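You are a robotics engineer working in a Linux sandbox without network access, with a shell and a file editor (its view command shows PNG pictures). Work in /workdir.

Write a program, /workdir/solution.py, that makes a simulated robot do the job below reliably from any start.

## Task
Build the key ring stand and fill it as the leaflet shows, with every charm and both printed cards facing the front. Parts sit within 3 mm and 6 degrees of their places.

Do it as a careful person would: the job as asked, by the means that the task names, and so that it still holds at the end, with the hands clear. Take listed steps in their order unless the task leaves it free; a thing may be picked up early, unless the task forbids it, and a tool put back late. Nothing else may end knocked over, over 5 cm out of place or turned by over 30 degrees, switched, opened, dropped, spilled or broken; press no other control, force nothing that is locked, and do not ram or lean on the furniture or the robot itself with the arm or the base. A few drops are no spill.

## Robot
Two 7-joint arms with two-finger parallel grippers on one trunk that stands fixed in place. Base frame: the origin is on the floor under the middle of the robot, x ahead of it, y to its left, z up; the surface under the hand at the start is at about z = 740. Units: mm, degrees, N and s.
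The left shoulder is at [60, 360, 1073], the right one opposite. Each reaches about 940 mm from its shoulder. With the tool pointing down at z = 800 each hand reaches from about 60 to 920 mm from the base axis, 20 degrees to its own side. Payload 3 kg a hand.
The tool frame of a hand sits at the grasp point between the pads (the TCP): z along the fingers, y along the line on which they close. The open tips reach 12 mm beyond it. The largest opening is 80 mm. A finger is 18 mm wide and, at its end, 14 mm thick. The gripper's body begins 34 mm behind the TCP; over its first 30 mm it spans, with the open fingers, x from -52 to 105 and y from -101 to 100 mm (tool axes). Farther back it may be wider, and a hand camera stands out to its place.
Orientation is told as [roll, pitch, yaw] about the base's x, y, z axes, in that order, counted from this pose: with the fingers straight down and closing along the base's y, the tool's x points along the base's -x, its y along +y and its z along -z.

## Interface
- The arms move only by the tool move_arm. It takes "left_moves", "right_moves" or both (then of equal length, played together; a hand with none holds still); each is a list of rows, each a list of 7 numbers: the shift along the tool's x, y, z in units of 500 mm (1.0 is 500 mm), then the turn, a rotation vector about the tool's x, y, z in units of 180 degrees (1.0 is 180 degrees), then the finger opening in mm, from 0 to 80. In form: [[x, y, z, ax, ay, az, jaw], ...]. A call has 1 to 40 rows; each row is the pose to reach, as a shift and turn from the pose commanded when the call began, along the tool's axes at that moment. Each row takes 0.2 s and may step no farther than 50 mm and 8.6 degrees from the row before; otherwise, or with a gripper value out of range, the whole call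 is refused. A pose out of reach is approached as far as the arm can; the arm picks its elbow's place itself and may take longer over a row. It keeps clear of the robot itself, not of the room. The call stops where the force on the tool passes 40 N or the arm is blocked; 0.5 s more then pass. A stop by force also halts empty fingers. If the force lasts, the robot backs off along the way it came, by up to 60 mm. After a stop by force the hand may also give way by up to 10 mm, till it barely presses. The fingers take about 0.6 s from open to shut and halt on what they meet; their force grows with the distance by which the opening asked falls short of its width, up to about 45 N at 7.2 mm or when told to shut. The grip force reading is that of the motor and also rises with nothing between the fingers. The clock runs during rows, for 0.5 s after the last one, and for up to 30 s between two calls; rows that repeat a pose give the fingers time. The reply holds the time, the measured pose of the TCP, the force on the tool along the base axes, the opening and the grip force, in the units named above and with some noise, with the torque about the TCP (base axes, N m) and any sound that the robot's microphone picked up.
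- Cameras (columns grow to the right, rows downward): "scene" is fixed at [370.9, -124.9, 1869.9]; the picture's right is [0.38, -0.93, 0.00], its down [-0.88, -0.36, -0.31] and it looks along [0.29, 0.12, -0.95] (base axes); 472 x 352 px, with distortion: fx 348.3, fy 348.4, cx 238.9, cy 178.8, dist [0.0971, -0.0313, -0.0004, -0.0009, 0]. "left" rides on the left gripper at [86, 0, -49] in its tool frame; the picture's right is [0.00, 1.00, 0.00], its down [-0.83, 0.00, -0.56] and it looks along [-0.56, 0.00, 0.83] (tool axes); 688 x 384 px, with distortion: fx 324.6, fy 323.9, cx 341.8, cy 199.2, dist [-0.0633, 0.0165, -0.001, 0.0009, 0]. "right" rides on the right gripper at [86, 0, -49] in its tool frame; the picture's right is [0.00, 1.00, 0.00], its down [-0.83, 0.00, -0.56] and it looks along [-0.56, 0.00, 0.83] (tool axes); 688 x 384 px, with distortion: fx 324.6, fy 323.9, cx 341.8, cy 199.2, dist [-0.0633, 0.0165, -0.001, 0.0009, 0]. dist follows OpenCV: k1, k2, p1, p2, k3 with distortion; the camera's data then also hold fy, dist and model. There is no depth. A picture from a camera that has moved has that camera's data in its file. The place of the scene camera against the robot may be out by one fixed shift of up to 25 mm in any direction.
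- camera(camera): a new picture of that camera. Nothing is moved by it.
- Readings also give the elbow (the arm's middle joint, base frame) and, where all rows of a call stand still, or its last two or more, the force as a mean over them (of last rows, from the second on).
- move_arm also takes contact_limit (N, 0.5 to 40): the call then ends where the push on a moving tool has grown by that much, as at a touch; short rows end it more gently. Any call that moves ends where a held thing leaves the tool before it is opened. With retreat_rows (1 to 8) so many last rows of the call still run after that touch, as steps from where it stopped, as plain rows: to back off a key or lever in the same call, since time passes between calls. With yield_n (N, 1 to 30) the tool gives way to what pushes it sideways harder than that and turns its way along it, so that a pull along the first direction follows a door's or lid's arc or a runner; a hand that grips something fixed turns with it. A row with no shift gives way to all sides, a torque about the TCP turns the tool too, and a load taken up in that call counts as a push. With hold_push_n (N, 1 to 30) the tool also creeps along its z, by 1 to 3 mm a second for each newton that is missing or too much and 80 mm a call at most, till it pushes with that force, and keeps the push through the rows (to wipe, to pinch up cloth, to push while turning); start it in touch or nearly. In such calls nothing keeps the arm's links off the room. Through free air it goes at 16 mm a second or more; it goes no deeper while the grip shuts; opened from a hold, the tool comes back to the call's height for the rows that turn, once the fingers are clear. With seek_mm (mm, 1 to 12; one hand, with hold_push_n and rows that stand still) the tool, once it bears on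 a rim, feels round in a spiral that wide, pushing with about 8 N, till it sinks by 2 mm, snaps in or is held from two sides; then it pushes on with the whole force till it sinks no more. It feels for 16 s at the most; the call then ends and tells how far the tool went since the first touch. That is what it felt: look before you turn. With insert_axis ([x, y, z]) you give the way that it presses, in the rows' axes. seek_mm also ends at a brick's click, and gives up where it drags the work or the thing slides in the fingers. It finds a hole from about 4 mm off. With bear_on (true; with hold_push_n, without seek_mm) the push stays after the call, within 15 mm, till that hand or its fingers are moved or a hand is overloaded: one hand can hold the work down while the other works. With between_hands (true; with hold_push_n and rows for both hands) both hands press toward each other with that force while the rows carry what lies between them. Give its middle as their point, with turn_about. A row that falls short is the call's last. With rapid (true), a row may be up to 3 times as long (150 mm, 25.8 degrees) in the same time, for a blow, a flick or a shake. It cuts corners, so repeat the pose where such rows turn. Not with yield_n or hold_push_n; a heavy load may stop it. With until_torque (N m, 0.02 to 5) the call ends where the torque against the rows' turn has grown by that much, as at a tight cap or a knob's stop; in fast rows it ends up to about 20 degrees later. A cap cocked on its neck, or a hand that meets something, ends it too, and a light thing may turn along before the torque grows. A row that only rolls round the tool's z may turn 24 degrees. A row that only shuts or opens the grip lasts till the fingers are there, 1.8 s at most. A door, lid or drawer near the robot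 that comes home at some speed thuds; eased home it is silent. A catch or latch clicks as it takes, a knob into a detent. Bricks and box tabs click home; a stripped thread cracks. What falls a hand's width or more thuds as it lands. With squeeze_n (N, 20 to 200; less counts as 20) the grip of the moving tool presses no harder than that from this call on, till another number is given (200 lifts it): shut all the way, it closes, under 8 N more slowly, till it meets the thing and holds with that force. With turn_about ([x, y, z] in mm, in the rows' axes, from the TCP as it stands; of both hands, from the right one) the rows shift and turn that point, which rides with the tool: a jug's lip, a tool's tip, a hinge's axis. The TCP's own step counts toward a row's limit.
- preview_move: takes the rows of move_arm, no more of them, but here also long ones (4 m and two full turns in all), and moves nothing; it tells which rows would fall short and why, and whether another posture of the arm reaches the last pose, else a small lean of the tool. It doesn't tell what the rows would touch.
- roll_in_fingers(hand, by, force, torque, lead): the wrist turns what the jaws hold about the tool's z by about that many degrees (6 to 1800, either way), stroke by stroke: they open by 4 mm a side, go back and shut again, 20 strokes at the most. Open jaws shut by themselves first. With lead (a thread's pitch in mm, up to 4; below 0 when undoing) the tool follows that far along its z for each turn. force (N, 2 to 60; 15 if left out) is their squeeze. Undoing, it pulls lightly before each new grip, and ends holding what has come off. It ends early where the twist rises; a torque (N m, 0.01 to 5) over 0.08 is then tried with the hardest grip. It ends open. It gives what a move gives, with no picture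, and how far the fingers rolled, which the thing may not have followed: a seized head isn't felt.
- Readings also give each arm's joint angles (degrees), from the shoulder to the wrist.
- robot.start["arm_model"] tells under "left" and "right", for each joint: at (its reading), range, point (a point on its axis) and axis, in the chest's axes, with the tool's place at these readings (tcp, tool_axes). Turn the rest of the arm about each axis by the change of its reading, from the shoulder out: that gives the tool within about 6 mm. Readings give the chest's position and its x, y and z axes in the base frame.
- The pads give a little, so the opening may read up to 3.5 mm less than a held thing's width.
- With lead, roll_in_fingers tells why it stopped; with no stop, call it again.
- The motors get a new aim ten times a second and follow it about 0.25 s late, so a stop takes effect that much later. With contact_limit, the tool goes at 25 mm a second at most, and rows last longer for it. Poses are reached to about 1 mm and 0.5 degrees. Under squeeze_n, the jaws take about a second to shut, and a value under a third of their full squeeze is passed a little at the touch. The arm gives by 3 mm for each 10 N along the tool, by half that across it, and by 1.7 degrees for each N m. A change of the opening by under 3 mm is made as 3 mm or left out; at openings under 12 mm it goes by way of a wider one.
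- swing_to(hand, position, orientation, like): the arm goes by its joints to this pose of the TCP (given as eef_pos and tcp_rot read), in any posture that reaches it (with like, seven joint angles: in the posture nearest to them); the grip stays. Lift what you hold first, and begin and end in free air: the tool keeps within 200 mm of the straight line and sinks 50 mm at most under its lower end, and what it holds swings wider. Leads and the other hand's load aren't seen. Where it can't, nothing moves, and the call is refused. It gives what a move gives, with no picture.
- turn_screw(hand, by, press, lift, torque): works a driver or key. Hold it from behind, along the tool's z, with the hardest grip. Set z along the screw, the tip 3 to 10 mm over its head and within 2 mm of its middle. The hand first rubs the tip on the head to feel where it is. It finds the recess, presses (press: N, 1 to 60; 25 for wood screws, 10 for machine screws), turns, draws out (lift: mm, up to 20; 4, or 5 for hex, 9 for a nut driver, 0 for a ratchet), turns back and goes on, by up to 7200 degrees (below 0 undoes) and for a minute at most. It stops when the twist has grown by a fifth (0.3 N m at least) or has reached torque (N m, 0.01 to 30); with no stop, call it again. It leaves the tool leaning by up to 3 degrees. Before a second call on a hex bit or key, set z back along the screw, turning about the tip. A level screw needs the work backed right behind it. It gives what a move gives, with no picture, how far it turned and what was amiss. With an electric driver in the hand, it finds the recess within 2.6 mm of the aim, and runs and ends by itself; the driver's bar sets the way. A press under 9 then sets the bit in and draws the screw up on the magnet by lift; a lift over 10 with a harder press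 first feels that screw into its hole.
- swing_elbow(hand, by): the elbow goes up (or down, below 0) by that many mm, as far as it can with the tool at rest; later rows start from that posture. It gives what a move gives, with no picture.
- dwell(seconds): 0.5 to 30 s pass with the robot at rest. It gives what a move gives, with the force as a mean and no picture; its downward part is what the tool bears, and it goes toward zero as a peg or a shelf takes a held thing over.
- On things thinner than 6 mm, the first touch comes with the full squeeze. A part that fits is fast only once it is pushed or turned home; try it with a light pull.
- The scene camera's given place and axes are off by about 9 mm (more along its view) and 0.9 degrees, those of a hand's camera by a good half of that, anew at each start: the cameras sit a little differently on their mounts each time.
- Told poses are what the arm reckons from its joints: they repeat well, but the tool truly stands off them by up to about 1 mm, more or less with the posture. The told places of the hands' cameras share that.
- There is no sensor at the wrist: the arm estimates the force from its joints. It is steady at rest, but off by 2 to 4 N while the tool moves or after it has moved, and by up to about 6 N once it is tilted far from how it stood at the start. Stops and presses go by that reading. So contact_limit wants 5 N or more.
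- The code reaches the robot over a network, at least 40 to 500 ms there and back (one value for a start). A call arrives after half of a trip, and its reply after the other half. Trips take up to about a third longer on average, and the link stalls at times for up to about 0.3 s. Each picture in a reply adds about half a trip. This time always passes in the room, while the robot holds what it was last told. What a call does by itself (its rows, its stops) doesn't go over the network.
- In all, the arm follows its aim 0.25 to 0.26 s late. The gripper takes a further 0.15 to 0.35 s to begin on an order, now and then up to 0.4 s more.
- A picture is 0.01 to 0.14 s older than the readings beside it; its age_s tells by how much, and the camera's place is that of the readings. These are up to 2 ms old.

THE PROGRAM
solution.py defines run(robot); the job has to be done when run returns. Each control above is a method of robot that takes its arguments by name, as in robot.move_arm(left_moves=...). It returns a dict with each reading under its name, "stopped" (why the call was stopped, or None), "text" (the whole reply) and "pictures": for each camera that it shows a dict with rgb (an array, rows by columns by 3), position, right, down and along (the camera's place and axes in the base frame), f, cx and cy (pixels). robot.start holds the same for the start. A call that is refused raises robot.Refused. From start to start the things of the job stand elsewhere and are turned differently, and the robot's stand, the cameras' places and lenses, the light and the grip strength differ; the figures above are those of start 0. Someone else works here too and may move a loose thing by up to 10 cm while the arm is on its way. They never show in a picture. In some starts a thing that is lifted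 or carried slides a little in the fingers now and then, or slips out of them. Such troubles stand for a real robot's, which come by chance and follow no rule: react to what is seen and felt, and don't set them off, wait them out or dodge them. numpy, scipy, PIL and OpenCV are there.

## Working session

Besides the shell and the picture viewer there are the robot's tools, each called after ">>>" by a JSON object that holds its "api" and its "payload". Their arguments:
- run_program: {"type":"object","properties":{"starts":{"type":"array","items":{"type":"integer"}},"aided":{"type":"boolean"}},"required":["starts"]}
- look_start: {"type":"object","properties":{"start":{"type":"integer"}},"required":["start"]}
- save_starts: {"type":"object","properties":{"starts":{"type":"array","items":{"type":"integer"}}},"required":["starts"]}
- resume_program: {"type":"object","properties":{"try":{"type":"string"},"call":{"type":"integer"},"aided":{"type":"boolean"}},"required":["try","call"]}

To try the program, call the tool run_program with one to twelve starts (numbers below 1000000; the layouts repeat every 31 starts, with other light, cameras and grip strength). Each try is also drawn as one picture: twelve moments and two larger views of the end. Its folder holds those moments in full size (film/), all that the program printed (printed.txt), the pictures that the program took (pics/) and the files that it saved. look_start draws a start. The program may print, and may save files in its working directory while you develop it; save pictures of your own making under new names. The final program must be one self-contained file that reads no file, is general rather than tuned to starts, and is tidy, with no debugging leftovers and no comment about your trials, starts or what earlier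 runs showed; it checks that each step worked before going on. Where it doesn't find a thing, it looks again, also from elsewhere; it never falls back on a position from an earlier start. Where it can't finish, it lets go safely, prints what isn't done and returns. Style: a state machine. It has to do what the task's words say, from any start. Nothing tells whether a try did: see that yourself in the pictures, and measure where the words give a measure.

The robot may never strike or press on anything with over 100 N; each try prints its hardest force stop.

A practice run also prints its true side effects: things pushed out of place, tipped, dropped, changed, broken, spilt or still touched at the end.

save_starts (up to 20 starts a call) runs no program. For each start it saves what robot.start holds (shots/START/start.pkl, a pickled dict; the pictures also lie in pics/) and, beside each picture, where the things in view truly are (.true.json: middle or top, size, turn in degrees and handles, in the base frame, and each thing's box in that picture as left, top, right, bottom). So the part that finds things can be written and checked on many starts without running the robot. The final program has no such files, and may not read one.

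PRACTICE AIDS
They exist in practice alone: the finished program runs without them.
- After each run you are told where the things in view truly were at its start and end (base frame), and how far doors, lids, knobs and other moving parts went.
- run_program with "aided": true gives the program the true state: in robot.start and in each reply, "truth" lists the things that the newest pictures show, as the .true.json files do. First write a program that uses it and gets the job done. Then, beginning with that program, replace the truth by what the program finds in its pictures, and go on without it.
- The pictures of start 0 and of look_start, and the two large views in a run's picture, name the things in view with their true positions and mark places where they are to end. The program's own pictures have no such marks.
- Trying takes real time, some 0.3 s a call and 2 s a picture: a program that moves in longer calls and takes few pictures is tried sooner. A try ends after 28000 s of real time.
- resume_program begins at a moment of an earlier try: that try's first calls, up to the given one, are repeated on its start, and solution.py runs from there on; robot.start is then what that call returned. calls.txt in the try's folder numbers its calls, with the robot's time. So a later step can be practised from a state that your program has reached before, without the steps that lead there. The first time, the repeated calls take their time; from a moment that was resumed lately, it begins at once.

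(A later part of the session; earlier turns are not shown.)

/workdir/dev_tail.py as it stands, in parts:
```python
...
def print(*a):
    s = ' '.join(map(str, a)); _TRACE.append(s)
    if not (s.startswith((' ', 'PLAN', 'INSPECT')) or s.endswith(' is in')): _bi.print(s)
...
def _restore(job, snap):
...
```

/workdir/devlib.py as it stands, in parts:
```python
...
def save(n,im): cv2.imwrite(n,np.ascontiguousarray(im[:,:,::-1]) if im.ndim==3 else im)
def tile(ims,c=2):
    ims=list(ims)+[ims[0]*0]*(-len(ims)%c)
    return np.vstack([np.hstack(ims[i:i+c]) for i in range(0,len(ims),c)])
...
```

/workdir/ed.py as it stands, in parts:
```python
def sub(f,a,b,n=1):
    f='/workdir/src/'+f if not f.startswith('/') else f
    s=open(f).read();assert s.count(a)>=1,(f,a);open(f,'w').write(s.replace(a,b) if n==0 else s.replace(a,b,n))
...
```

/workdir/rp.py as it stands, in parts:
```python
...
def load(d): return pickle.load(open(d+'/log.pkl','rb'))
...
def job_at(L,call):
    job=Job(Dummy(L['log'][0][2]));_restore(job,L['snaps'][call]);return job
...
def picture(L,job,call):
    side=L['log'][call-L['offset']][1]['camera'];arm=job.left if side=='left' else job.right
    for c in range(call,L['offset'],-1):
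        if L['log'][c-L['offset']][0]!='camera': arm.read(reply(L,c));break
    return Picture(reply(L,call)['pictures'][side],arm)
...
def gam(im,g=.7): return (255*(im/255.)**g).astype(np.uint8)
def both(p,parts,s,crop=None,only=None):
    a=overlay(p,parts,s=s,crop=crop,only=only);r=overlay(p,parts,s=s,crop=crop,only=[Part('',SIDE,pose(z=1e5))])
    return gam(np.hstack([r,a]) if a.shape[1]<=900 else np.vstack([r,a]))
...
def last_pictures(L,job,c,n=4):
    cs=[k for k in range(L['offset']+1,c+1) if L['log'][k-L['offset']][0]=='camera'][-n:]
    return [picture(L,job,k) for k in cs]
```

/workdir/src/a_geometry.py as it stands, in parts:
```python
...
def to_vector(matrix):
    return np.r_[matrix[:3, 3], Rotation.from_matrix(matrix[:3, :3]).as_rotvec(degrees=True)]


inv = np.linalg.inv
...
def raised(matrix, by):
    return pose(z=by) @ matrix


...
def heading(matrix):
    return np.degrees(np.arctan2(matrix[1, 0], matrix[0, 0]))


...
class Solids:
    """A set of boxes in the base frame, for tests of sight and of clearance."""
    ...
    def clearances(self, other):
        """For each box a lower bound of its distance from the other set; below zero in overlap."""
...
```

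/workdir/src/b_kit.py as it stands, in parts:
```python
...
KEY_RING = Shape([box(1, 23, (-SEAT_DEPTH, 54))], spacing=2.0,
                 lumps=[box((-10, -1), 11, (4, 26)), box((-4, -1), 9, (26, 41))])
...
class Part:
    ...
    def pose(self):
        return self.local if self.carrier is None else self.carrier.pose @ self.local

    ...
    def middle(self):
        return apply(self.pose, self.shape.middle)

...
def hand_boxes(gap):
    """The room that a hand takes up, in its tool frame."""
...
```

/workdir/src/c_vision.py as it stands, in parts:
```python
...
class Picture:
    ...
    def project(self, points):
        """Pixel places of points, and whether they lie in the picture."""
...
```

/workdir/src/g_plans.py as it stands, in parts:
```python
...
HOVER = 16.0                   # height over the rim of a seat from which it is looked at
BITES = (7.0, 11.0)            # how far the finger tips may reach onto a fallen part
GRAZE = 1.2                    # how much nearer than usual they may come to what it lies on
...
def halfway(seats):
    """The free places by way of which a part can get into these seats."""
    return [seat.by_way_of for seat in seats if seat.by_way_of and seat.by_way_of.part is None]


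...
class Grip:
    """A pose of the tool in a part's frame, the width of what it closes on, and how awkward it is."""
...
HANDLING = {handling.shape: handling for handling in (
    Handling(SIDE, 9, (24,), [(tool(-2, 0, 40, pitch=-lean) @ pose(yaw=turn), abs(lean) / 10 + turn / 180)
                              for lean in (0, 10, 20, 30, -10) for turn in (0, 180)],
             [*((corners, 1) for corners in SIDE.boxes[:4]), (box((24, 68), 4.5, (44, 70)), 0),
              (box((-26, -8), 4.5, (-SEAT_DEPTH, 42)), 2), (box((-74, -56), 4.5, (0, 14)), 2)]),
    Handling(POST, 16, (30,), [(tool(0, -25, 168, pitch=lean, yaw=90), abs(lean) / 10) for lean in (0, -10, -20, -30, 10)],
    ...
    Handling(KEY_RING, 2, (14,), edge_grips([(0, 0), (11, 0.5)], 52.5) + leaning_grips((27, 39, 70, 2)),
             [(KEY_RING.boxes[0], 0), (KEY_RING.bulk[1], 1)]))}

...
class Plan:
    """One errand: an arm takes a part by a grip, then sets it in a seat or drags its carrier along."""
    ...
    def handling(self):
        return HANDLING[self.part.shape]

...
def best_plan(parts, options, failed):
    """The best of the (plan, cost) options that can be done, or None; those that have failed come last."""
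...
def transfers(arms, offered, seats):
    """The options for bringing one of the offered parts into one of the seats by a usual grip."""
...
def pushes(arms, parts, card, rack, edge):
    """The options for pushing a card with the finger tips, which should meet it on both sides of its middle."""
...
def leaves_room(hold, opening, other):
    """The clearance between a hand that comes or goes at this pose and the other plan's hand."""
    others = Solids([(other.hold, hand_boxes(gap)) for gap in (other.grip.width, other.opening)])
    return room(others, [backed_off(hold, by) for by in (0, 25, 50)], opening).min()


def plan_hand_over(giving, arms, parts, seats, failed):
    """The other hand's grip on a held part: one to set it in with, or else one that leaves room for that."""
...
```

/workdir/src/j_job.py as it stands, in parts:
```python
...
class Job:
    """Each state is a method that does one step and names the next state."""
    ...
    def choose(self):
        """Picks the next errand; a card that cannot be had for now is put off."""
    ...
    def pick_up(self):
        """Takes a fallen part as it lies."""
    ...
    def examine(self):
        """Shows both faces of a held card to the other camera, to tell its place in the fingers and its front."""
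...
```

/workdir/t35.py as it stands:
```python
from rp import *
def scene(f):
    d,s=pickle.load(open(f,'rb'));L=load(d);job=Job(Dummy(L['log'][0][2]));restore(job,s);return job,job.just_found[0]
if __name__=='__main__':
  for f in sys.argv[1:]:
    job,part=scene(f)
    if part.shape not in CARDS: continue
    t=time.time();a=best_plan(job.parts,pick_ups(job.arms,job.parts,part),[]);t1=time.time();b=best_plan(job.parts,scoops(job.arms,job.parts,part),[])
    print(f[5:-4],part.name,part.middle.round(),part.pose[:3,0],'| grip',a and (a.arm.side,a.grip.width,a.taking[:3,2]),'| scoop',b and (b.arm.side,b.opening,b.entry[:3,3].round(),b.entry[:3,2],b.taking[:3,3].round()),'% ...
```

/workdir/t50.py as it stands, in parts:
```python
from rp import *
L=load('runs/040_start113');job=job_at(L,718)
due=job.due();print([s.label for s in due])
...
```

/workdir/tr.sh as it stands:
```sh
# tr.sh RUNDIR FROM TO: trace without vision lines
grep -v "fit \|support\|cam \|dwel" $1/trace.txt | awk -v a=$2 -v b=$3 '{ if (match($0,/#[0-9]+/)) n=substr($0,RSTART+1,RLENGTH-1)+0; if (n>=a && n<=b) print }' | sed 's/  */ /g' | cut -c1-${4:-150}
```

```bash
cd /workdir && cat >> rp.py <<'E'
class Replay:
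    """returns the logged replies, by kind, from a call on"""
    Refused=KeyError
    def __init__(s,L,call): s.L,s.i,s.start=L,call-L['offset'],L['log'][0][2]
    def __getattr__(s,name):
        def f(**k):
            while True:
                s.i+=1;n,a,r=s.L['log'][s.i]
                if n==name: return r
        return f
def replay_job(L,call):
    job=Job(Replay(L,call));_restore(job,L['snaps'][call]);return job
E
cat > t51.py <<'E'
from rp import *
L=load('runs/040_start113');job=replay_job(L,718)
print(job.choose(),job.plan.grip.pose.round(1))
print(job.pick_up());print(job.examine())
plan=job.plan;part=plan.part;print((inv(part.pose)@plan.arm.pose).round(2))
plan=replace(plan, grip=Grip(inv(part.pose) @ plan.arm.pose, plan.grip.width, 0))
due=[s for s in job.due() if s.wants==part.name];seats=due+halfway(due)
fin=best_plan(job.parts,transfers(job.arms,[part],seats),[]);print('final',fin and (fin.arm.side,fin.seat.label))
print(plan_hand_over(plan,job.arms,job.parts,seats,[]))
taker=job.right
for g in plan.handling.free_grips:
    p=Plan(taker,part,g,g.width+12)
    a,b,c=leaves_room(p.hold,p.opening,plan),leaves_room(plan.hold,plan.opening,p),leaves_room(p.hold,p.opening,fin)
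    if min(a,b,c)>3: print(g.pose[:3,3],g.pose[:3,2],round(a,1),round(b,1),round(c,1))
E
python t51.py
```

```text
State.PICK_UP [[ -0.   -0.    1.  -15. ]
 [  0.   -1.    0.    0. ]
 [  1.    0.    0.   20.5]
 [  0.    0.    0.    1. ]]
State.EXAMINE
State.REGRIP
[[ -0.42  -0.     0.91 -17.23]
 [  0.    -1.    -0.     0.08]
 [  0.91   0.     0.42  16.07]
 [  0.     0.     0.     1.  ]]
final ('left', 'blue key ring in row 1')
None
[  0.   -28.    45.75] [0. 1. 0.] 6.0 6.0 5.5
[  0.   -28.    45.75] [0. 1. 0.] 6.0 6.0 5.5
[ 0.   28.   45.75] [ 0. -1.  0.] 6.0 6.0 3.8
[  0.   -27.83  48.04] [ 0.    0.97 -0.26] 7.0 7.0 3.7
[  0.   -27.83  48.04] [ 0.    0.97 -0.26] 7.0 7.0 4.9
```

```bash
cd /workdir && cat > t52.py <<'E'
from rp import *
L=load('runs/040_start113');job=replay_job(L,718)
job.choose();job.pick_up()
ims=[]
ff=find_in_fingers
def find_in_fingers_(picture,parts,card):
    q=ff(picture,parts,card);print(q,to_vector(card.carrier.local));ims.append(both(picture,parts,2,crop=(200,60,500,330),only=[card]));return q
import devlib;devlib.find_in_fingers=find_in_fingers_
job.examine()
save('v/p.png',np.vstack(ims))
E
python t52.py
```

```text
0.9072847682119205 [  2.97   0.15   3.71   0.01 -24.79   0.01]
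0.9869281045751634 [  2.49  -0.     3.54   0.12 -24.67   0.06]
```

View /workdir/v/p.png

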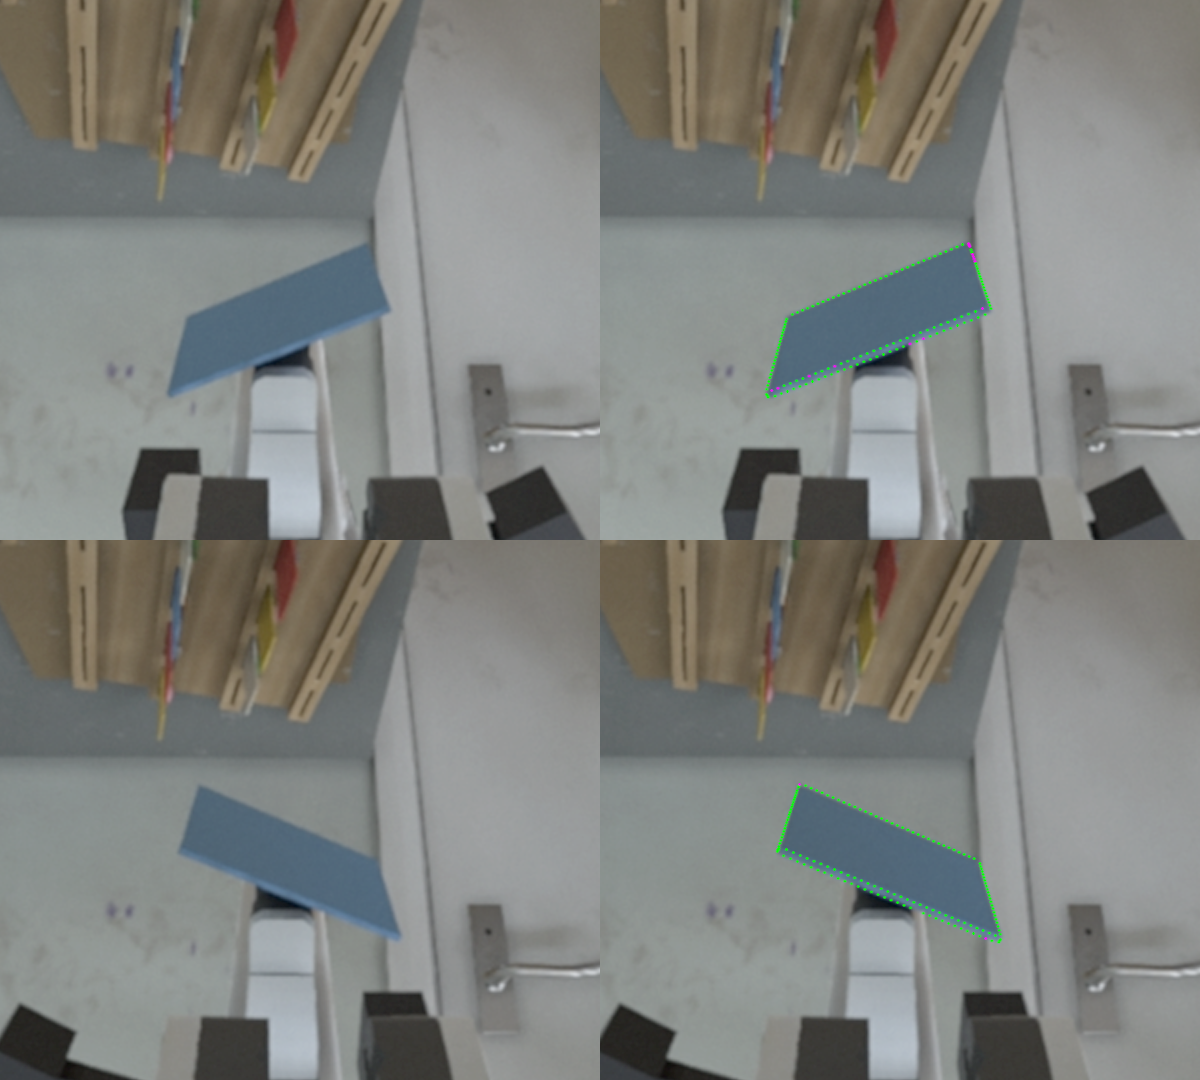

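```bash
cd /workdir && cat t41.py; ls runs; grep -l "gone from" runs/0*/printed.txt | head -30
```

```text
# simulated sequence of pushes for a scene (the card keeps its tilt until it is clear, then lies flat)
from t35 import *
import os
def show(p): return p and (p.arm.side,p.opening,p.entry[:3,3].round(),'z',p.entry[:3,2],'x',p.entry[:3,0])
def drop(job,card):
    solids=obstacles(job.parts,card);b=lambda T:Solids([(T,card.shape.bulk)])
    up=np.sign(card.pose[2,0])*card.pose[:3,0];h=np.cross(up,[0,0,1]);R=from_vector(np.r_[0,0,0,unit(h)*np.degrees(np.arcsin(min(1,np.linalg.norm(h))))])
    m=pose(*card.middle);flat=m@R@inv(m)@card.pose
    for fl in FLOORS:
        T=raised(flat,fl-b(flat).bounds()[0][2])
        if b(raised(T,1.5)).clearances(solids).min()>0:
            if b(T).bounds()[0][2]<b(card.pose).bounds()[0][2]+1: card.local=T
            return
if __name__=='__main__':
  for f in sys.argv[1:]:
    job,card=scene(f)
    if card.shape not in CARDS: continue
    print(f[5:-4],card.name)
    if os.environ.get('E'): job.parts=[p for p in job.parts if p is card or not(p.shape is KEY_RING and p.root is job.rack)]
    for k in range(8):
        t=time.time()
        a=best_plan(job.parts,pick_ups(job.arms,job.parts,card),[]) or best_plan(job.parts,scoops(job.arms,job.parts,card),[])
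        print('  at',card.middle.round(),card.pose[:3,0],'%.0fs'%(time.time()-t),end=' ')
        if a: print('SCOOP' if a.sweep else 'GRIP',show(a),a.arm.posture(a.entry));break
        t=time.time();p=best_plan(job.parts,pushes(job.arms,job.parts,card,job.rack,job.table.pose[0,3]),[])
        print('push',show(p),p and (p.sweep[-1]-p.sweep[0])[:2,3].round(),'%.0fs'%(time.time()-t))
        if not p: print('     ways',[(a,l,round(c,1)) for a,l,c in slides(card,obstacles(job.parts,card),job.rack,job.table.pose[0,3])]);break
        d=(p.sweep[-1]-p.sweep[0])[:3,3];card.local=pose(*(d-6*unit(d)))@card.local;drop(job,card)
002_start1
005_start1
006_start1
007_start15
008_start15
009_start15
009_start23
010_start9
011_start0
011_start1
011_start13
011_start16
011_start19
011_start21
011_start28
011_start5
012_start0
013_start0
014_start0
015_start0
016_start0
017_start0
018_start1
018_start13
018_start5
019_start13
019_start15
019_start26
019_start8
020_start15
020_start19
020_start26
021_start13
021_start19
022_start31
022_start32
022_start44
022_start46
022_start50
022_start57
023_start64
023_start65
023_start66
023_start68
023_start69
023_start71
023_start72
023_start73
023_start74
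023_start76
023_start79
023_start80
024_start74
025_start0
025_start1
025_start13
025_start16
025_start21
025_start28
025_start5
025_start9
026_start74
027_start74
028_start100
028_start105
028_start109
028_start110
028_start113
028_start95
029_start109
030_start109
031_start109
032_start109
033_start109
034_start109
035_start109
036_start109
037_start109
038_start114
038_start115
038_start116
038_start117
039_start117
040_start113
```

```bash
cd /workdir && for f in runs/02[3-9]*/trace.txt runs/03*/trace.txt; do grep -q DROPPED $f && continue; n=$(grep -c "gone from" $f); [ $n -gt 0 ] && { echo "== $f"; grep "gone from\|FOUND" $f | head -6 | cut -c1-140; }; done
```

```text
(no output)
```

```bash
cd /workdir && for d in runs/02[2-8]* runs/038*; do grep -q DROPPED $d/printed.txt && continue; echo "== $d: $(grep -v '^ \|^PLAN\| is in\|^INSPECT' $d/printed.txt | cut -c1-110 | head -5 | tr '\n' '|')"; done
```

```text
== runs/022_start31: the stand is built and filled|END 761.5|
== runs/022_start32: set_in: the red key ring in row 3 does not go in|the stand is built and filled|END 742.6|
== runs/022_start44: the stand is built and filled|END 762.7|
== runs/022_start46: the stand is built and filled|END 811.8|
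== runs/022_start50: the stand is built and filled|END 702.4|
== runs/022_start57: the stand is built and filled|END 758.2|
== runs/023_start64: set_in: stopped in row 4 (left hand): the held thing left the tool; the commanded pose is now the measured one|LOST rail|not done: rail 1, rail 2, rail 3, sign, price card, yellow key ring in row 1, blue key ring in row 1, red key |END 163.7|
== runs/023_start65: survey: the base is not to be seen|set_in: the price card does not go in|the stand is built and filled|END 889.3|
== runs/023_start66: the stand is built and filled|END 850.2|
== runs/023_start68: set_in: stopped in row 5 (left hand): the held thing left the tool; the commanded pose is now the measured one|LOST sign|no snapshot <<run_path>.Part object at 0x7f767cc79650> is not in list|no snapshot <<run_path>.Part object at 0x7f767cc79650> is not in list|no snapshot <<run_path>.Part object at 0x7f767cc79650> is not in list|
== runs/023_start69: set_in: stopped in row 4 (right hand): the held thing left the tool; the commanded pose is now the measured on|LOST rail|not done: rail 2, rail 3, sign, price card, yellow key ring in row 1, blue key ring in row 1, red key ring in |END 278.7|
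== runs/023_start71: take: stopped in row 4 (left hand): the held thing left the tool; the commanded pose is now the measured one|LOST blue|no snapshot <<run_path>.Part object at 0x7fe0e1397980> is not in list|no snapshot <<run_path>.Part object at 0x7fe0e1397980> is not in list|no snapshot <<run_path>.Part object at 0x7fe0e1397980> is not in list|
== runs/023_start72: set_in: the blue key ring in row 2 does not go in|set_in: the blue key ring in row 2 does not go in|set_in: the yellow key ring in row 2 does not go in|set_in: the yellow key ring in row 2 does not go in|set_in: the yellow key ring in row 2 does not go in|
== runs/023_start73: set_in: stopped in row 8 (left hand): the held thing left the tool; the commanded pose is now the measured one|LOST sign|no snapshot <<run_path>.Part object at 0x7fbd1327d650> is not in list|no snapshot <<run_path>.Part object at 0x7fbd1327d650> is not in list|no snapshot <<run_path>.Part object at 0x7fbd1327d650> is not in list|
== runs/023_start74: the stand is built and filled|END 756.0|
== runs/023_start76: the stand is built and filled|END 706.8|
== runs/023_start79: take: stopped in row 4 (right hand): the held thing left the tool; the commanded pose is now the measured one|LOST rail|not done: rail 3, sign, price card, yellow key ring in row 1, blue key ring in row 1, red key ring in row 1, w|END 205.5|
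== runs/023_start80: the stand is built and filled|END 839.1|
== runs/025_start1: set_in: stopped in row 5 (right hand): the held thing left the tool; the commanded pose is now the measured on|LOST side|not done: left side, rail 1, rail 2, rail 3, sign, price card, yellow key ring in row 1, blue key ring in row |END 142.4|
== runs/027_start74: END 794.0|
== runs/028_start100: the stand is built and filled|END 913.7|
== runs/028_start105: take: stopped in row 5 (left hand): the held thing left the tool; the commanded pose is now the measured one|FOUND white seated [662. 252. 791.] x [ 1.   -0.    0.06] z [-0.06 -0.    1.  ]|the stand is built and filled|END 986.4|
== runs/028_start109: set_in: stopped in row 3 (right hand): the held thing left the tool; the commanded pose is now the measured on|FOUND side fallen [ 772. -306.  812.] x [ 0.96  0.03 -0.28] z [ 0.28 -0.11  0.95]|set_in: stopped in row 8 (left hand): the held thing left the tool; the commanded pose is now the measured one|FOUND sign fallen [847. 345. 747.] x [-0.04  0.01  1.  ] z [ 1.   -0.    0.04]|choose: no way to put in the sign|
== runs/028_start110: set_in: stopped in row 9 (left hand): the held thing left the tool; the commanded pose is now the measured one|FOUND red fallen [617. 210. 785.] x [0.9  0.02 0.44] z [-0.44 -0.01  0.9 ]|set_in: the red key ring in row 1 does not go in|the stand is built and filled|END 1071.6|
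== runs/028_start113: the stand is built and filled|END 972.3|
== runs/028_start95: the stand is built and filled|END 863.8|
```

```bash
cd /workdir && cat t35.py | head -20; export OMP_NUM_THREADS=1; ls v/sc_*.pkl | xargs -P 2 -n 14 python t41.py 2>&1 | cut -c1-170
```

```text
from rp import *
def scene(f):
    d,s=pickle.load(open(f,'rb'));L=load(d);job=Job(Dummy(L['log'][0][2]));restore(job,s);return job,job.just_found[0]
if __name__=='__main__':
  for f in sys.argv[1:]:
    job,part=scene(f)
    if part.shape not in CARDS: continue
    t=time.time();a=best_plan(job.parts,pick_ups(job.arms,job.parts,part),[]);t1=time.time();b=best_plan(job.parts,scoops(job.arms,job.parts,part),[])
    print(f[5:-4],part.name,part.middle.round(),part.pose[:3,0],'| grip',a and (a.arm.side,a.grip.width,a.taking[:3,2]),'| scoop',b and (b.arm.side,b.opening,b.entry[:3,3].round(),b.entry[:3,2],b.taking[:3,3].round()),'%.0f+%.0fs'%(t1-t,time.time()-t1))
024_start74_0 price card
  at [870. 131. 842.] [0.79 0.15 0.6 ] 3s GRIP ('left', np.float64(14.0), array([859., 134., 857.]), 'z', array([ 0.62, -0.16, -0.77]), 'x', array([-0.02,  0.98, -0.22]))
024_start74_1 red
  at [588. 319. 796.] [-1.  -0.  -0.1] 1s GRIP ('left', np.float64(14.0), array([585., 327., 829.]), 'z', array([ 0.1 ,  0.02, -0.99]), 'x', array([ 0.  , -1.  , -0.02]))
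024_start74_2 red
  at [659. -59. 860.] [ 0.99 -0.    0.13] 1s push None None 0s
     ways [(0, 130.0, np.float64(0.7)), (-20, 130.0, np.float64(0.8)), (20, 130.0, np.float64(0.8)), (-45, 130.0, np.float64(1.0)), (45, 130.0, np.float64(1.0)), (-70, 13
024_start74_3 white
  at [662. 253. 792.] [ 1.   -0.    0.08] 1s GRIP ('left', np.float64(14.0), array([660., 253., 825.]), 'z', array([ 0.08,  0.  , -1.  ]), 'x', array([0., 1., 0.])) [  6.
024_start74_4 blue
  at [659.  22. 864.] [ 1.   -0.01  0.08] 1s GRIP ('left', np.float64(14.0), array([656.,  34., 895.]), 'z', array([ 0.08, -0.36, -0.93]), 'x', array([ 0.04,  0.93, -0.36
024_start74_5 blue
  at [693. 154. 766.] [0.39 0.06 0.92] 2s push None None 4s
     ways [(np.float64(-90.18582267945953), 130.0, np.float64(6.5))]
024_start74_6 yellow
  at [672.  34. 869.] [0.87 0.15 0.48] 1s GRIP ('left', np.float64(14.0), array([655.,  40., 898.]), 'z', array([ 0.5 , -0.16, -0.85]), 'x', array([-0.05,  0.98, -0.21]))
026_start74_207 white
  at [635. 126. 776.] [ 0.6 -0.  -0.8] 2s push None None 5s
     ways [(np.float64(-90.20505479185056), 130.0, np.float64(5.2))]
026_start74_227 white
  at [614. 185. 767.] [0.27 0.02 0.96] 3s SCOOP ('right', np.float64(15.663178936172027), array([578., 175., 784.]), 'z', array([ 0.59, -0.07, -0.8 ]), 'x', array([-0.1 ,
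026_start74_239 white
  at [635. 127. 777.] [ 0.61  0.02 -0.8 ] 2s push None None 0s
     ways []
026_start74_308 red
  at [587. 311. 797.] [ 1.   -0.    0.08] 1s GRIP ('left', np.float64(14.0), array([584., 314., 832.]), 'z', array([ 0.08, -0.1 , -0.99]), 'x', array([ 0.01,  1.  , -0.1 
026_start74_355 yellow
  at [587. 256. 796.] [-1.    0.01 -0.08] 1s GRIP ('left', np.float64(14.0), array([585., 263., 829.]), 'z', array([ 0.08,  0.02, -1.  ]), 'x', array([-0.  , -1.  , -0.02
028_start109_185 sign
  at [783. 323. 764.] [-0.33 -0.    0.94] 2s push ('left', 0, array([783., 237., 767.]), 'z', array([ 0.,  0., -1.]), 'x', array([-1.,  0.,  0.])) [ 0. 87.] 2s
  at [783. 404. 764.] [-0.33 -0.    0.94] 1s push ('left', 0, array([783., 318., 767.]), 'z', array([ 0.,  0., -1.]), 'x', array([-1.,  0.,  0.])) [ 0. 73.] 2s
  at [783. 471. 750.] [-0. -0.  1.] 1s push ('left', 0, array([832., 471., 761.]), 'z', array([ 0.,  0., -1.]), 'x', array([-0.,  1.,  0.])) [-137.    0.] 2s
  at [652. 471. 750.] [-0. -0.  1.] 1s push ('left', 0, array([701., 471., 761.]), 'z', array([ 0.,  0., -1.]), 'x', array([-0.,  1.,  0.])) [-137.    0.] 2s
  at [521. 471. 750.] [-0. -0.  1.] 5s GRIP ('left', np.float64(14.0), array([489., 503., 750.]), 'z', array([0.96, 0.27, 0.  ]), 'x', array([ 0.27, -0.96,  0.  ])) [  49
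028_start110_254 red
  at [617. 210. 785.] [0.9  0.02 0.44] 1s GRIP ('left', np.float64(14.0), array([602., 219., 816.]), 'z', array([ 0.43, -0.25, -0.87]), 'x', array([ 0.1 ,  0.97, -0.23]))
038_start114_409 sign
  at [517. 476. 741.] [-0.02  0.01  1.  ] 11s GRIP ('left', np.float64(14.0), array([487., 418., 741.]), 'z', array([0.7 , 0.71, 0.01]), 'x', array([-0.71,  0.7 , -0.02])
038_start117_529 white
  at [706. 223. 770.] [-0.01 -0.    1.  ] 2s push ('left', 0, array([704., 267., 776.]), 'z', array([ 0.17,  0.  , -0.98]), 'x', array([-0.98,  0.  , -0.17])) [ -0. -43.]
  at [706. 186. 770.] [-0.01 -0.    1.  ] 1s push ('left', 0, array([706., 224., 775.]), 'z', array([ 0.,  0., -1.]), 'x', array([0., 1., 0.])) [  0. -31.] 14s
  at [706. 161. 759.] [-0. -0.  1.] 1s push None None 4s
     ways [(0, 130.0, np.float64(1.0)), (-20, np.float64(4.0), np.float64(5.6))]
038_start117_583 blue
  at [631. 352. 770.] [ 0.01 -0.02  1.  ] 2s push ('left', 0, array([629., 308., 776.]), 'z', array([ 0.17,  0.  , -0.98]), 'x', array([ 0.98, -0.  ,  0.17])) [  0. 108.]
  at [631. 454. 770.] [ 0.01 -0.02  1.  ] 2s push ('left', 16, array([682., 435., 781.]), 'z', array([ 0.,  0., -1.]), 'x', array([-0.94,  0.34,  0.  ])) [-121.   44.] 13
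  at [515. 496. 750.] [ 0. -0.  1.] 11s GRIP ('left', np.float64(14.0), array([479., 488., 750.]), 'z', array([0.71, 0.7 , 0.  ]), 'x', array([-0.7 ,  0.71,  0.  ])) [  2
038_start117_601 blue
  at [638. 437. 771.] [-0.01 -0.03  1.  ] 1s push ('left', 0, array([636., 382., 776.]), 'z', array([ 0.17,  0.  , -0.98]), 'x', array([-0.98,  0.01, -0.17])) [ 0. 26.] 4
  at [638. 456. 771.] [-0.01 -0.03  1.  ] 1s push ('left', 16, array([688., 438., 781.]), 'z', array([ 0.,  0., -1.]), 'x', array([-0.94,  0.34,  0.  ])) [-121.   44.] 17
  at [523. 498. 750.] [-0. -0.  1.] 4s GRIP ('left', np.float64(14.0), array([486., 490., 750.]), 'z', array([0.58, 0.81, 0.  ]), 'x', array([-0.81,  0.58,  0.  ])) [  22
038_start117_621 blue
  at [597. 527. 749.] [-0.    0.23  0.97] 2s push ('left', 16, array([640., 519., 752.]), 'z', array([ 0.,  0., -1.]), 'x', array([-1.,  0.,  0.])) [-89.   0.] 5s
  at [514. 527. 749.] [-0.    0.23  0.97] 4s GRIP ('left', np.float64(14.0), array([485., 544., 745.]), 'z', array([ 0.8 ,  0.58, -0.14]), 'x', array([ 0.6 , -0.78,  0.19
038_start117_639 blue
  at [537. 547. 748.] [0.16 0.1  0.98] 3s SCOOP ('left', np.float64(18.091615443472264), array([504., 535., 761.]), 'z', array([ 0.23,  0.59, -0.78]), 'x', array([-0.74, 
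```

```bash
cd /workdir && cp -r src src_bak_ctx9 && cat ed.py && python - <<'E'
from ed import *
sub('src/g_plans.py','''[(KEY_RING.boxes[0], 0), (KEY_RING.bulk[1], 1)]))}''','''[(KEY_RING.boxes[0], 0), (KEY_RING.bulk[1], 1), (KEY_RING.bulk[1], 2)]))}''')
sub('src/g_plans.py','BITES = (7.0, 11.0)   ','BITES = (4.5, 7.0, 11.0)')
E
grep -n "^BITES" src/g_plans.py; cat > t53.py <<'E'
from rp import *
for s,h in HANDLING.items():
    t=time.time();g=h.free_grips;print(len(g),round(time.time()-t,1))
for g in HANDLING[KEY_RING].free_grips:
    if g.width>5: print(g.pose[:3,3],g.pose[:3,2],g.pose[:3,1],round(g.cost,1))
E
python t53.py
```

```text
def sub(f,a,b,n=1):
    f='/workdir/src/'+f if not f.startswith('/') else f
    s=open(f).read();assert s.count(a)>=1,(f,a);open(f,'w').write(s.replace(a,b) if n==0 else s.replace(a,b,n))
def between(f,a,b,new):
    f='/workdir/src/'+f;s=open(f).read();i=s.index(a);j=s.index(b,i);open(f,'w').write(s[:i]+new+s[j:])
5:BITES = (7.0, 11.0)            # how far the finger tips may reach onto a fallen part
1388 1.0
2160 0.9
2124 0.6
928 0.2
552 0.1
462 0.2
[-15.    0.   20.5] [1. 0. 0.] [0. 1. 0.] 2.9
[-15.    0.   20.5] [1. 0. 0.] [-0. -1.  0.] 2.9
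[-15.   0.  15.] [1. 0. 0.] [0. 1. 0.] 2.7
[-15.   0.  15.] [1. 0. 0.] [-0. -1.  0.] 2.7
[-15.    0.    9.5] [1. 0. 0.] [0. 1. 0.] 2.9
[-15.    0.    9.5] [1. 0. 0.] [-0. -1.  0.] 2.9Traceback (most recent call last):
  File "<stdin>", line 2, in <module>
  File "/workdir/ed.py", line 3, in sub
    s=open(f).read();assert s.count(a)>=1,(f,a);open(f,'w').write(s.replace(a,b) if n==0 else s.replace(a,b,n))
      ~~~~^^^
FileNotFoundError: [Errno 2] No such file or directory: '/workdir/src/src/g_plans.py'
```

```bash
cd /workdir && cat > t54.py <<'E'
from rp import *
L=load('runs/040_start113');job=job_at(L,718)
ps=last_pictures(L,job,718,4)
card=[p for p in job.parts if p.fallen][0]
ims=[]
L2=L
for p in ps+[picture(L,job,721)]:
    c=p.project(card.middle[None])[0][0].astype(int);r=60
    im=p.rgb[max(c[1]-r,0):c[1]+r,max(c[0]-r,0):c[0]+r];im=cv2.resize(im.clip(0,255).astype(np.uint8),(480,480),interpolation=cv2.INTER_CUBIC);ims.append(gam(im))
save('v/p.png',tile(ims,3))
E
python t54.py
```

```text
(no output)
```

View /workdir/v/p.png

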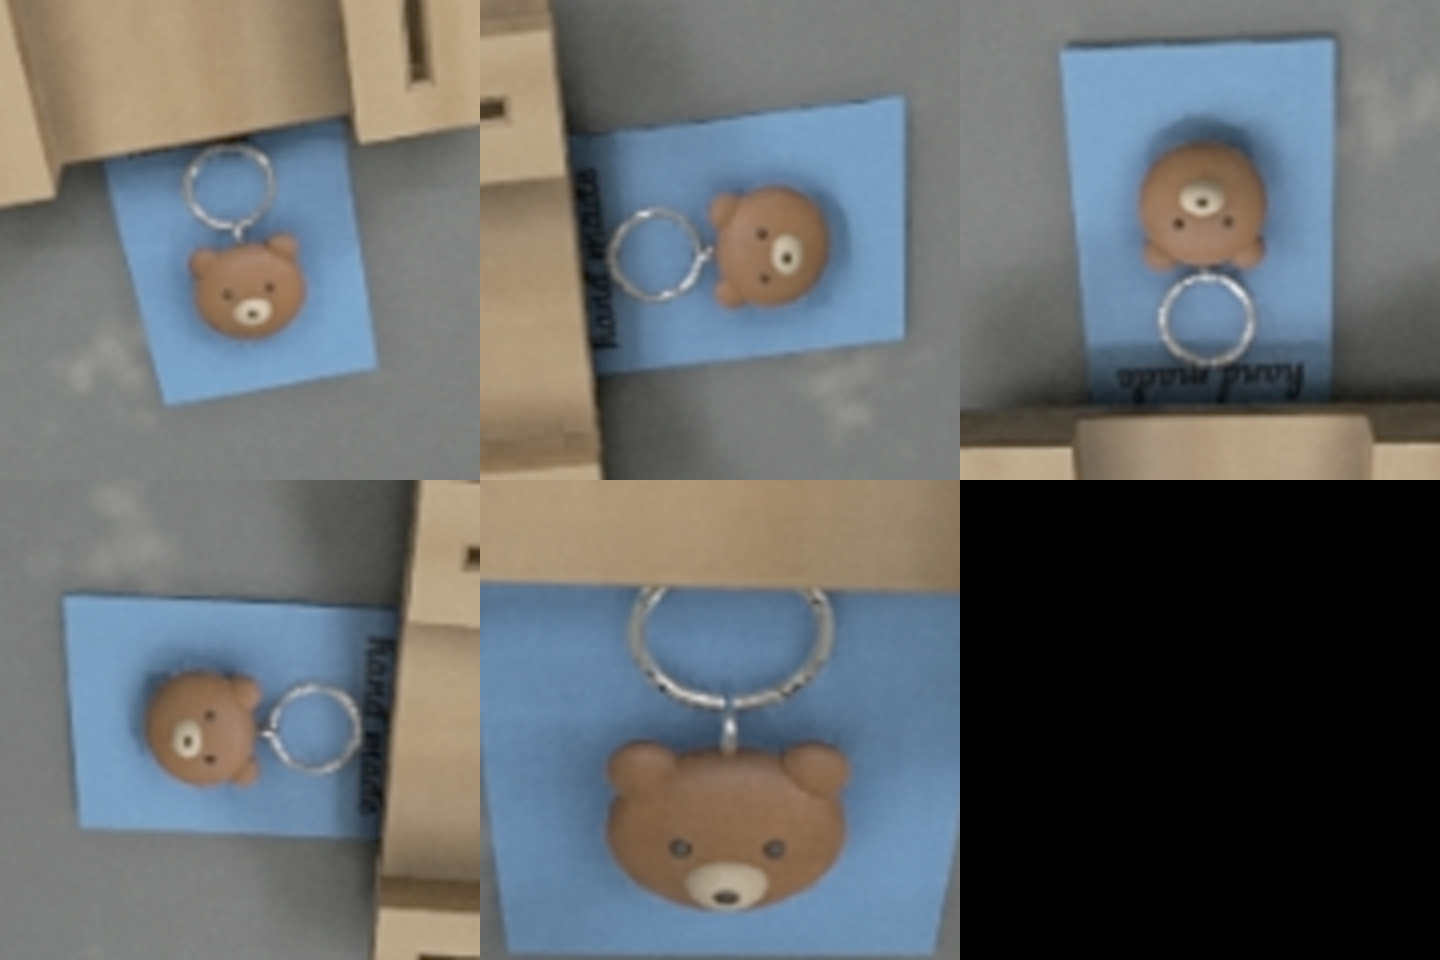

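```bash
cd /workdir && bash tr.sh runs/040_start113 604 612; bash tr.sh runs/040_start113 624 631;  bash tr.sh runs/040_start113 644 650; bash tr.sh runs/040_start113 662 668; bash tr.sh runs/040_start113 680 686; cat > t55.py <<'E'
from rp import *
L=load('runs/040_start113')
for c in sorted(L['snaps']):
    job=job_at(L,c);print(c,job.rack.pose[:3,3].round(1),round(heading(job.rack.pose),1))
job=job_at(L,624);card=[p for p in job.parts if p.fallen][0]
plan=best_plan(job.parts,pushes(job.arms,job.parts,card,job.rack,job.table.pose[0,3]),[])
for T in plan.sweep:
    H=Solids([(raised(T,2),hand_boxes(plan.opening))])
    print(T[:3,3].round(1),[(p.name,H.clearances(Solids([(p.pose,p.shape.bulk)])).min().round(1),int(H.clearances(Solids([(p.pose,p.shape.bulk)])).argmin())) for p in job.parts if H.clearances(Solids([(p.pose,p.shape.bulk)])).min()<8])
E
python t55.py
```

```text
 #605 1413s move l n25 [ 639.2 240.4 1060.3] e [-0.8 0.4 0.3 -0.1 -0.3 -0. ] F [ 0.3 -1.9 -1. ] gap 14.0 0.1 
 #606 1416s swin l n0 [ 439.9 344.9 1059.9] e [-200.1 104.9 -0.1 0. -0.3 0.1] F [-0.1 -2.2 -0.2] gap 14.0 0.0 
 #607 1423s move l n27 [597.2 203.2 799.6] e [-1.8 -0.2 -0.2 -0.1 0.2 -0.3] F [-0.3 -0.7 0.5] gap 0.0 32.5 
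 #610 1427s move l n10 [599.7 203.2 769.7] e [ 0.7 -0.2 3.4 -0.2 0.1 0.3] F [-0.4 0.3 5.8] gap 0.0 32.1 
 #611 1433s move l n22 [611.1 340. 770. ] e [-0.1 0.2 0.6 -0.1 0.2 0.2] F [ 1.8 0.7 -0.5] gap 0.0 32.6 
 #612 1435s move l n4 [610.7 333.8 799.3] e [ 0. -0.1 -0.5 -0. 0.2 0.2] F [ 2.5 0.9 -2.9] gap 0.0 32.5 
 [recover]
 #625 1476s move l n25 [ 639.8 240.7 1060.7] e [-0.2 0.7 0.7 0.1 0.1 -0.4] F [ 1. -0.3 -1.3] gap 14.0 0.2 
 #626 1478s swin l n0 [ 439.6 344.8 1060.1] e [-200.4 104.8 0.1 -0.1 -0.1 -0. ] F [ 0.5 -1.1 -1.7] gap 14.0 0.1 
 #627 1484s move l n26 [619. 343.9 800.1] e [ 0.1 0.4 -0.6 -0.1 0.3 -0.1] F [1. 0.7 0.6] gap 0.0 32.2 
 #630 1489s move l n10 [619. 343.2 770.6] e [ 0.1 -0.3 3.4 0.1 -0. 0.1] F [-1.5 1.1 8. ] gap 0.0 32.4 
 #631 1492s move l n8 [621.6 374.2 770.8] e [-0.1 -0.1 0.5 0.2 -0.1 0.1] F [ 0.7 -2.4 1.8] gap 0.0 32.5 
 #645 1534s move l n5 [622.2 366.3 800.5] e [ 0. -0.3 -0.2 -0.1 -0.2 -0.2] F [ 0.4 -1.7 -1.1] gap 0.0 32.6 
 #648 1539s move l n10 [622.5 367.2 770.4] e [ 0.3 0.6 3.2 0.1 0.1 -0. ] F [0.2 1.6 6.3] gap 0.0 32.8 
 #649 1541s move l n8 [625.6 391.5 770.7] e [ 0. -1.3 0.6 0. 0.2 -0.2] F [ 1.3 -4. 2.4] gap 0.0 32.4 
 #650 1543s move l n4 [624.6 386.8 800.3] e [-0.2 -0.1 -0.4 0.1 0.2 -0. ] F [ 1.1 -1.4 -0.6] gap 0.0 32.5 
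 [recover]
 #663 1579s move l n5 [624.3 385.4 801.2] e [-1.2 0.7 0.5 -0.1 0.4 -0.1] F [ 0.1 0.2 -0.8] gap 0.0 31.9 
 #666 1583s move l n10 [625.1 384.8 770.6] e [-0.4 0.1 3.4 0.2 0.2 -0.2] F [-1.3 -1. 6.3] gap 0.0 32.5 
 #667 1586s move l n8 [630.7 410.8 770.7] e [-0.3 0.1 0.4 0.2 0.2 -0.2] F [ 1.1 -3.1 1. ] gap 0.0 32.8 
 #668 1588s move l n4 [629.7 405. 800.8] e [-0. 0.2 0.1 -0.2 0.3 -0.2] F [ 2.1 -0.7 -2.7] gap 0.0 32.4 
 [recover]
 #681 1624s move l n12 [628.1 388.1 796.6] e [-0.4 -0.1 -0.4 -0.2 0.1 0.1] F [ 0.6 -0.7 -0.9] gap 0.0 32.5 
 #684 1629s move l n10 [627.8 388.3 767.2] e [-0.7 0.1 3.7 -0. 0. 0. ] F [-2.2 -2. 8.4] gap 0.0 32.9 
 #685 1631s move l n6 [631.3 402.3 767.2] e [-0.2 0.5 0.3 -0.2 0.1 -0.1] F [ 1. -2.3 -0.3] gap 0.0 32.2 
 #686 1633s move l n4 [629.6 396.3 796.9] e [-0.6 0.4 -0.1 -0.2 0.1 -0.1] F [ 0.7 -0.4 -4. ] gap 0.0 32.7 
 [recover]
194 [704.5 272.5 768.5] -0.9
214 [703.9 273.2 768.6] -1.0
236 [704.2 273.6 768.7] -1.0
292 [704.2 273.6 768.7] -1.0
314 [704.1 273.2 768.5] -0.8
343 [704.1 273.2 768.5] -0.8
363 [704.  273.2 768.9] -0.8
392 [704.  273.2 768.9] -0.8
398 [687.2 269.2 768. ] -5.2
584 [687.7 268.9 769. ] -5.1
604 [687.5 269.  769. ] -5.1
624 [687.9 269.6 768.9] -5.1
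644 [687.1 281.3 768.7] -7.4
662 [683.8 296.4 768.8] -11.9
680 [684.2 298.1 768.6] -12.3
700 [684.5 299.  768.9] -12.4
718 [681.4 303.4 768.7] -14.0
[618.9 343.5 770.7] [('card rack', np.float64(1.4), 3), ('blue', np.float64(2.5), 0)]
[619.2 346.9 770.7] [('card rack', np.float64(1.4), 3), ('blue', np.float64(1.9), 0)]
[619.5 350.3 770.7] [('card rack', np.float64(1.4), 3), ('blue', np.float64(0.9), 0)]
[619.8 353.7 770.7] [('card rack', np.float64(1.4), 3), ('blue', np.float64(0.3), 0)]
[620.2 357.1 770.7] [('card rack', np.float64(1.4), 3), ('blue', np.float64(-0.3), 0)]
[620.5 360.6 770.7] [('card rack', np.float64(1.4), 3), ('blue', np.float64(-1.0), 0)]
[620.8 364.  770.7] [('card rack', np.float64(1.4), 3), ('blue', np.float64(-1.6), 0)]
[621.1 367.4 770.7] [('card rack', np.float64(1.4), 3), ('blue', np.float64(-4.1), 0)]
[621.4 370.8 770.7] [('card rack', np.float64(1.4), 3), ('blue', np.float64(-5.7), 0)]
[621.7 374.3 770.7] [('card rack', np.float64(1.4), 3), ('blue', np.float64(-6.3), 0)]
```

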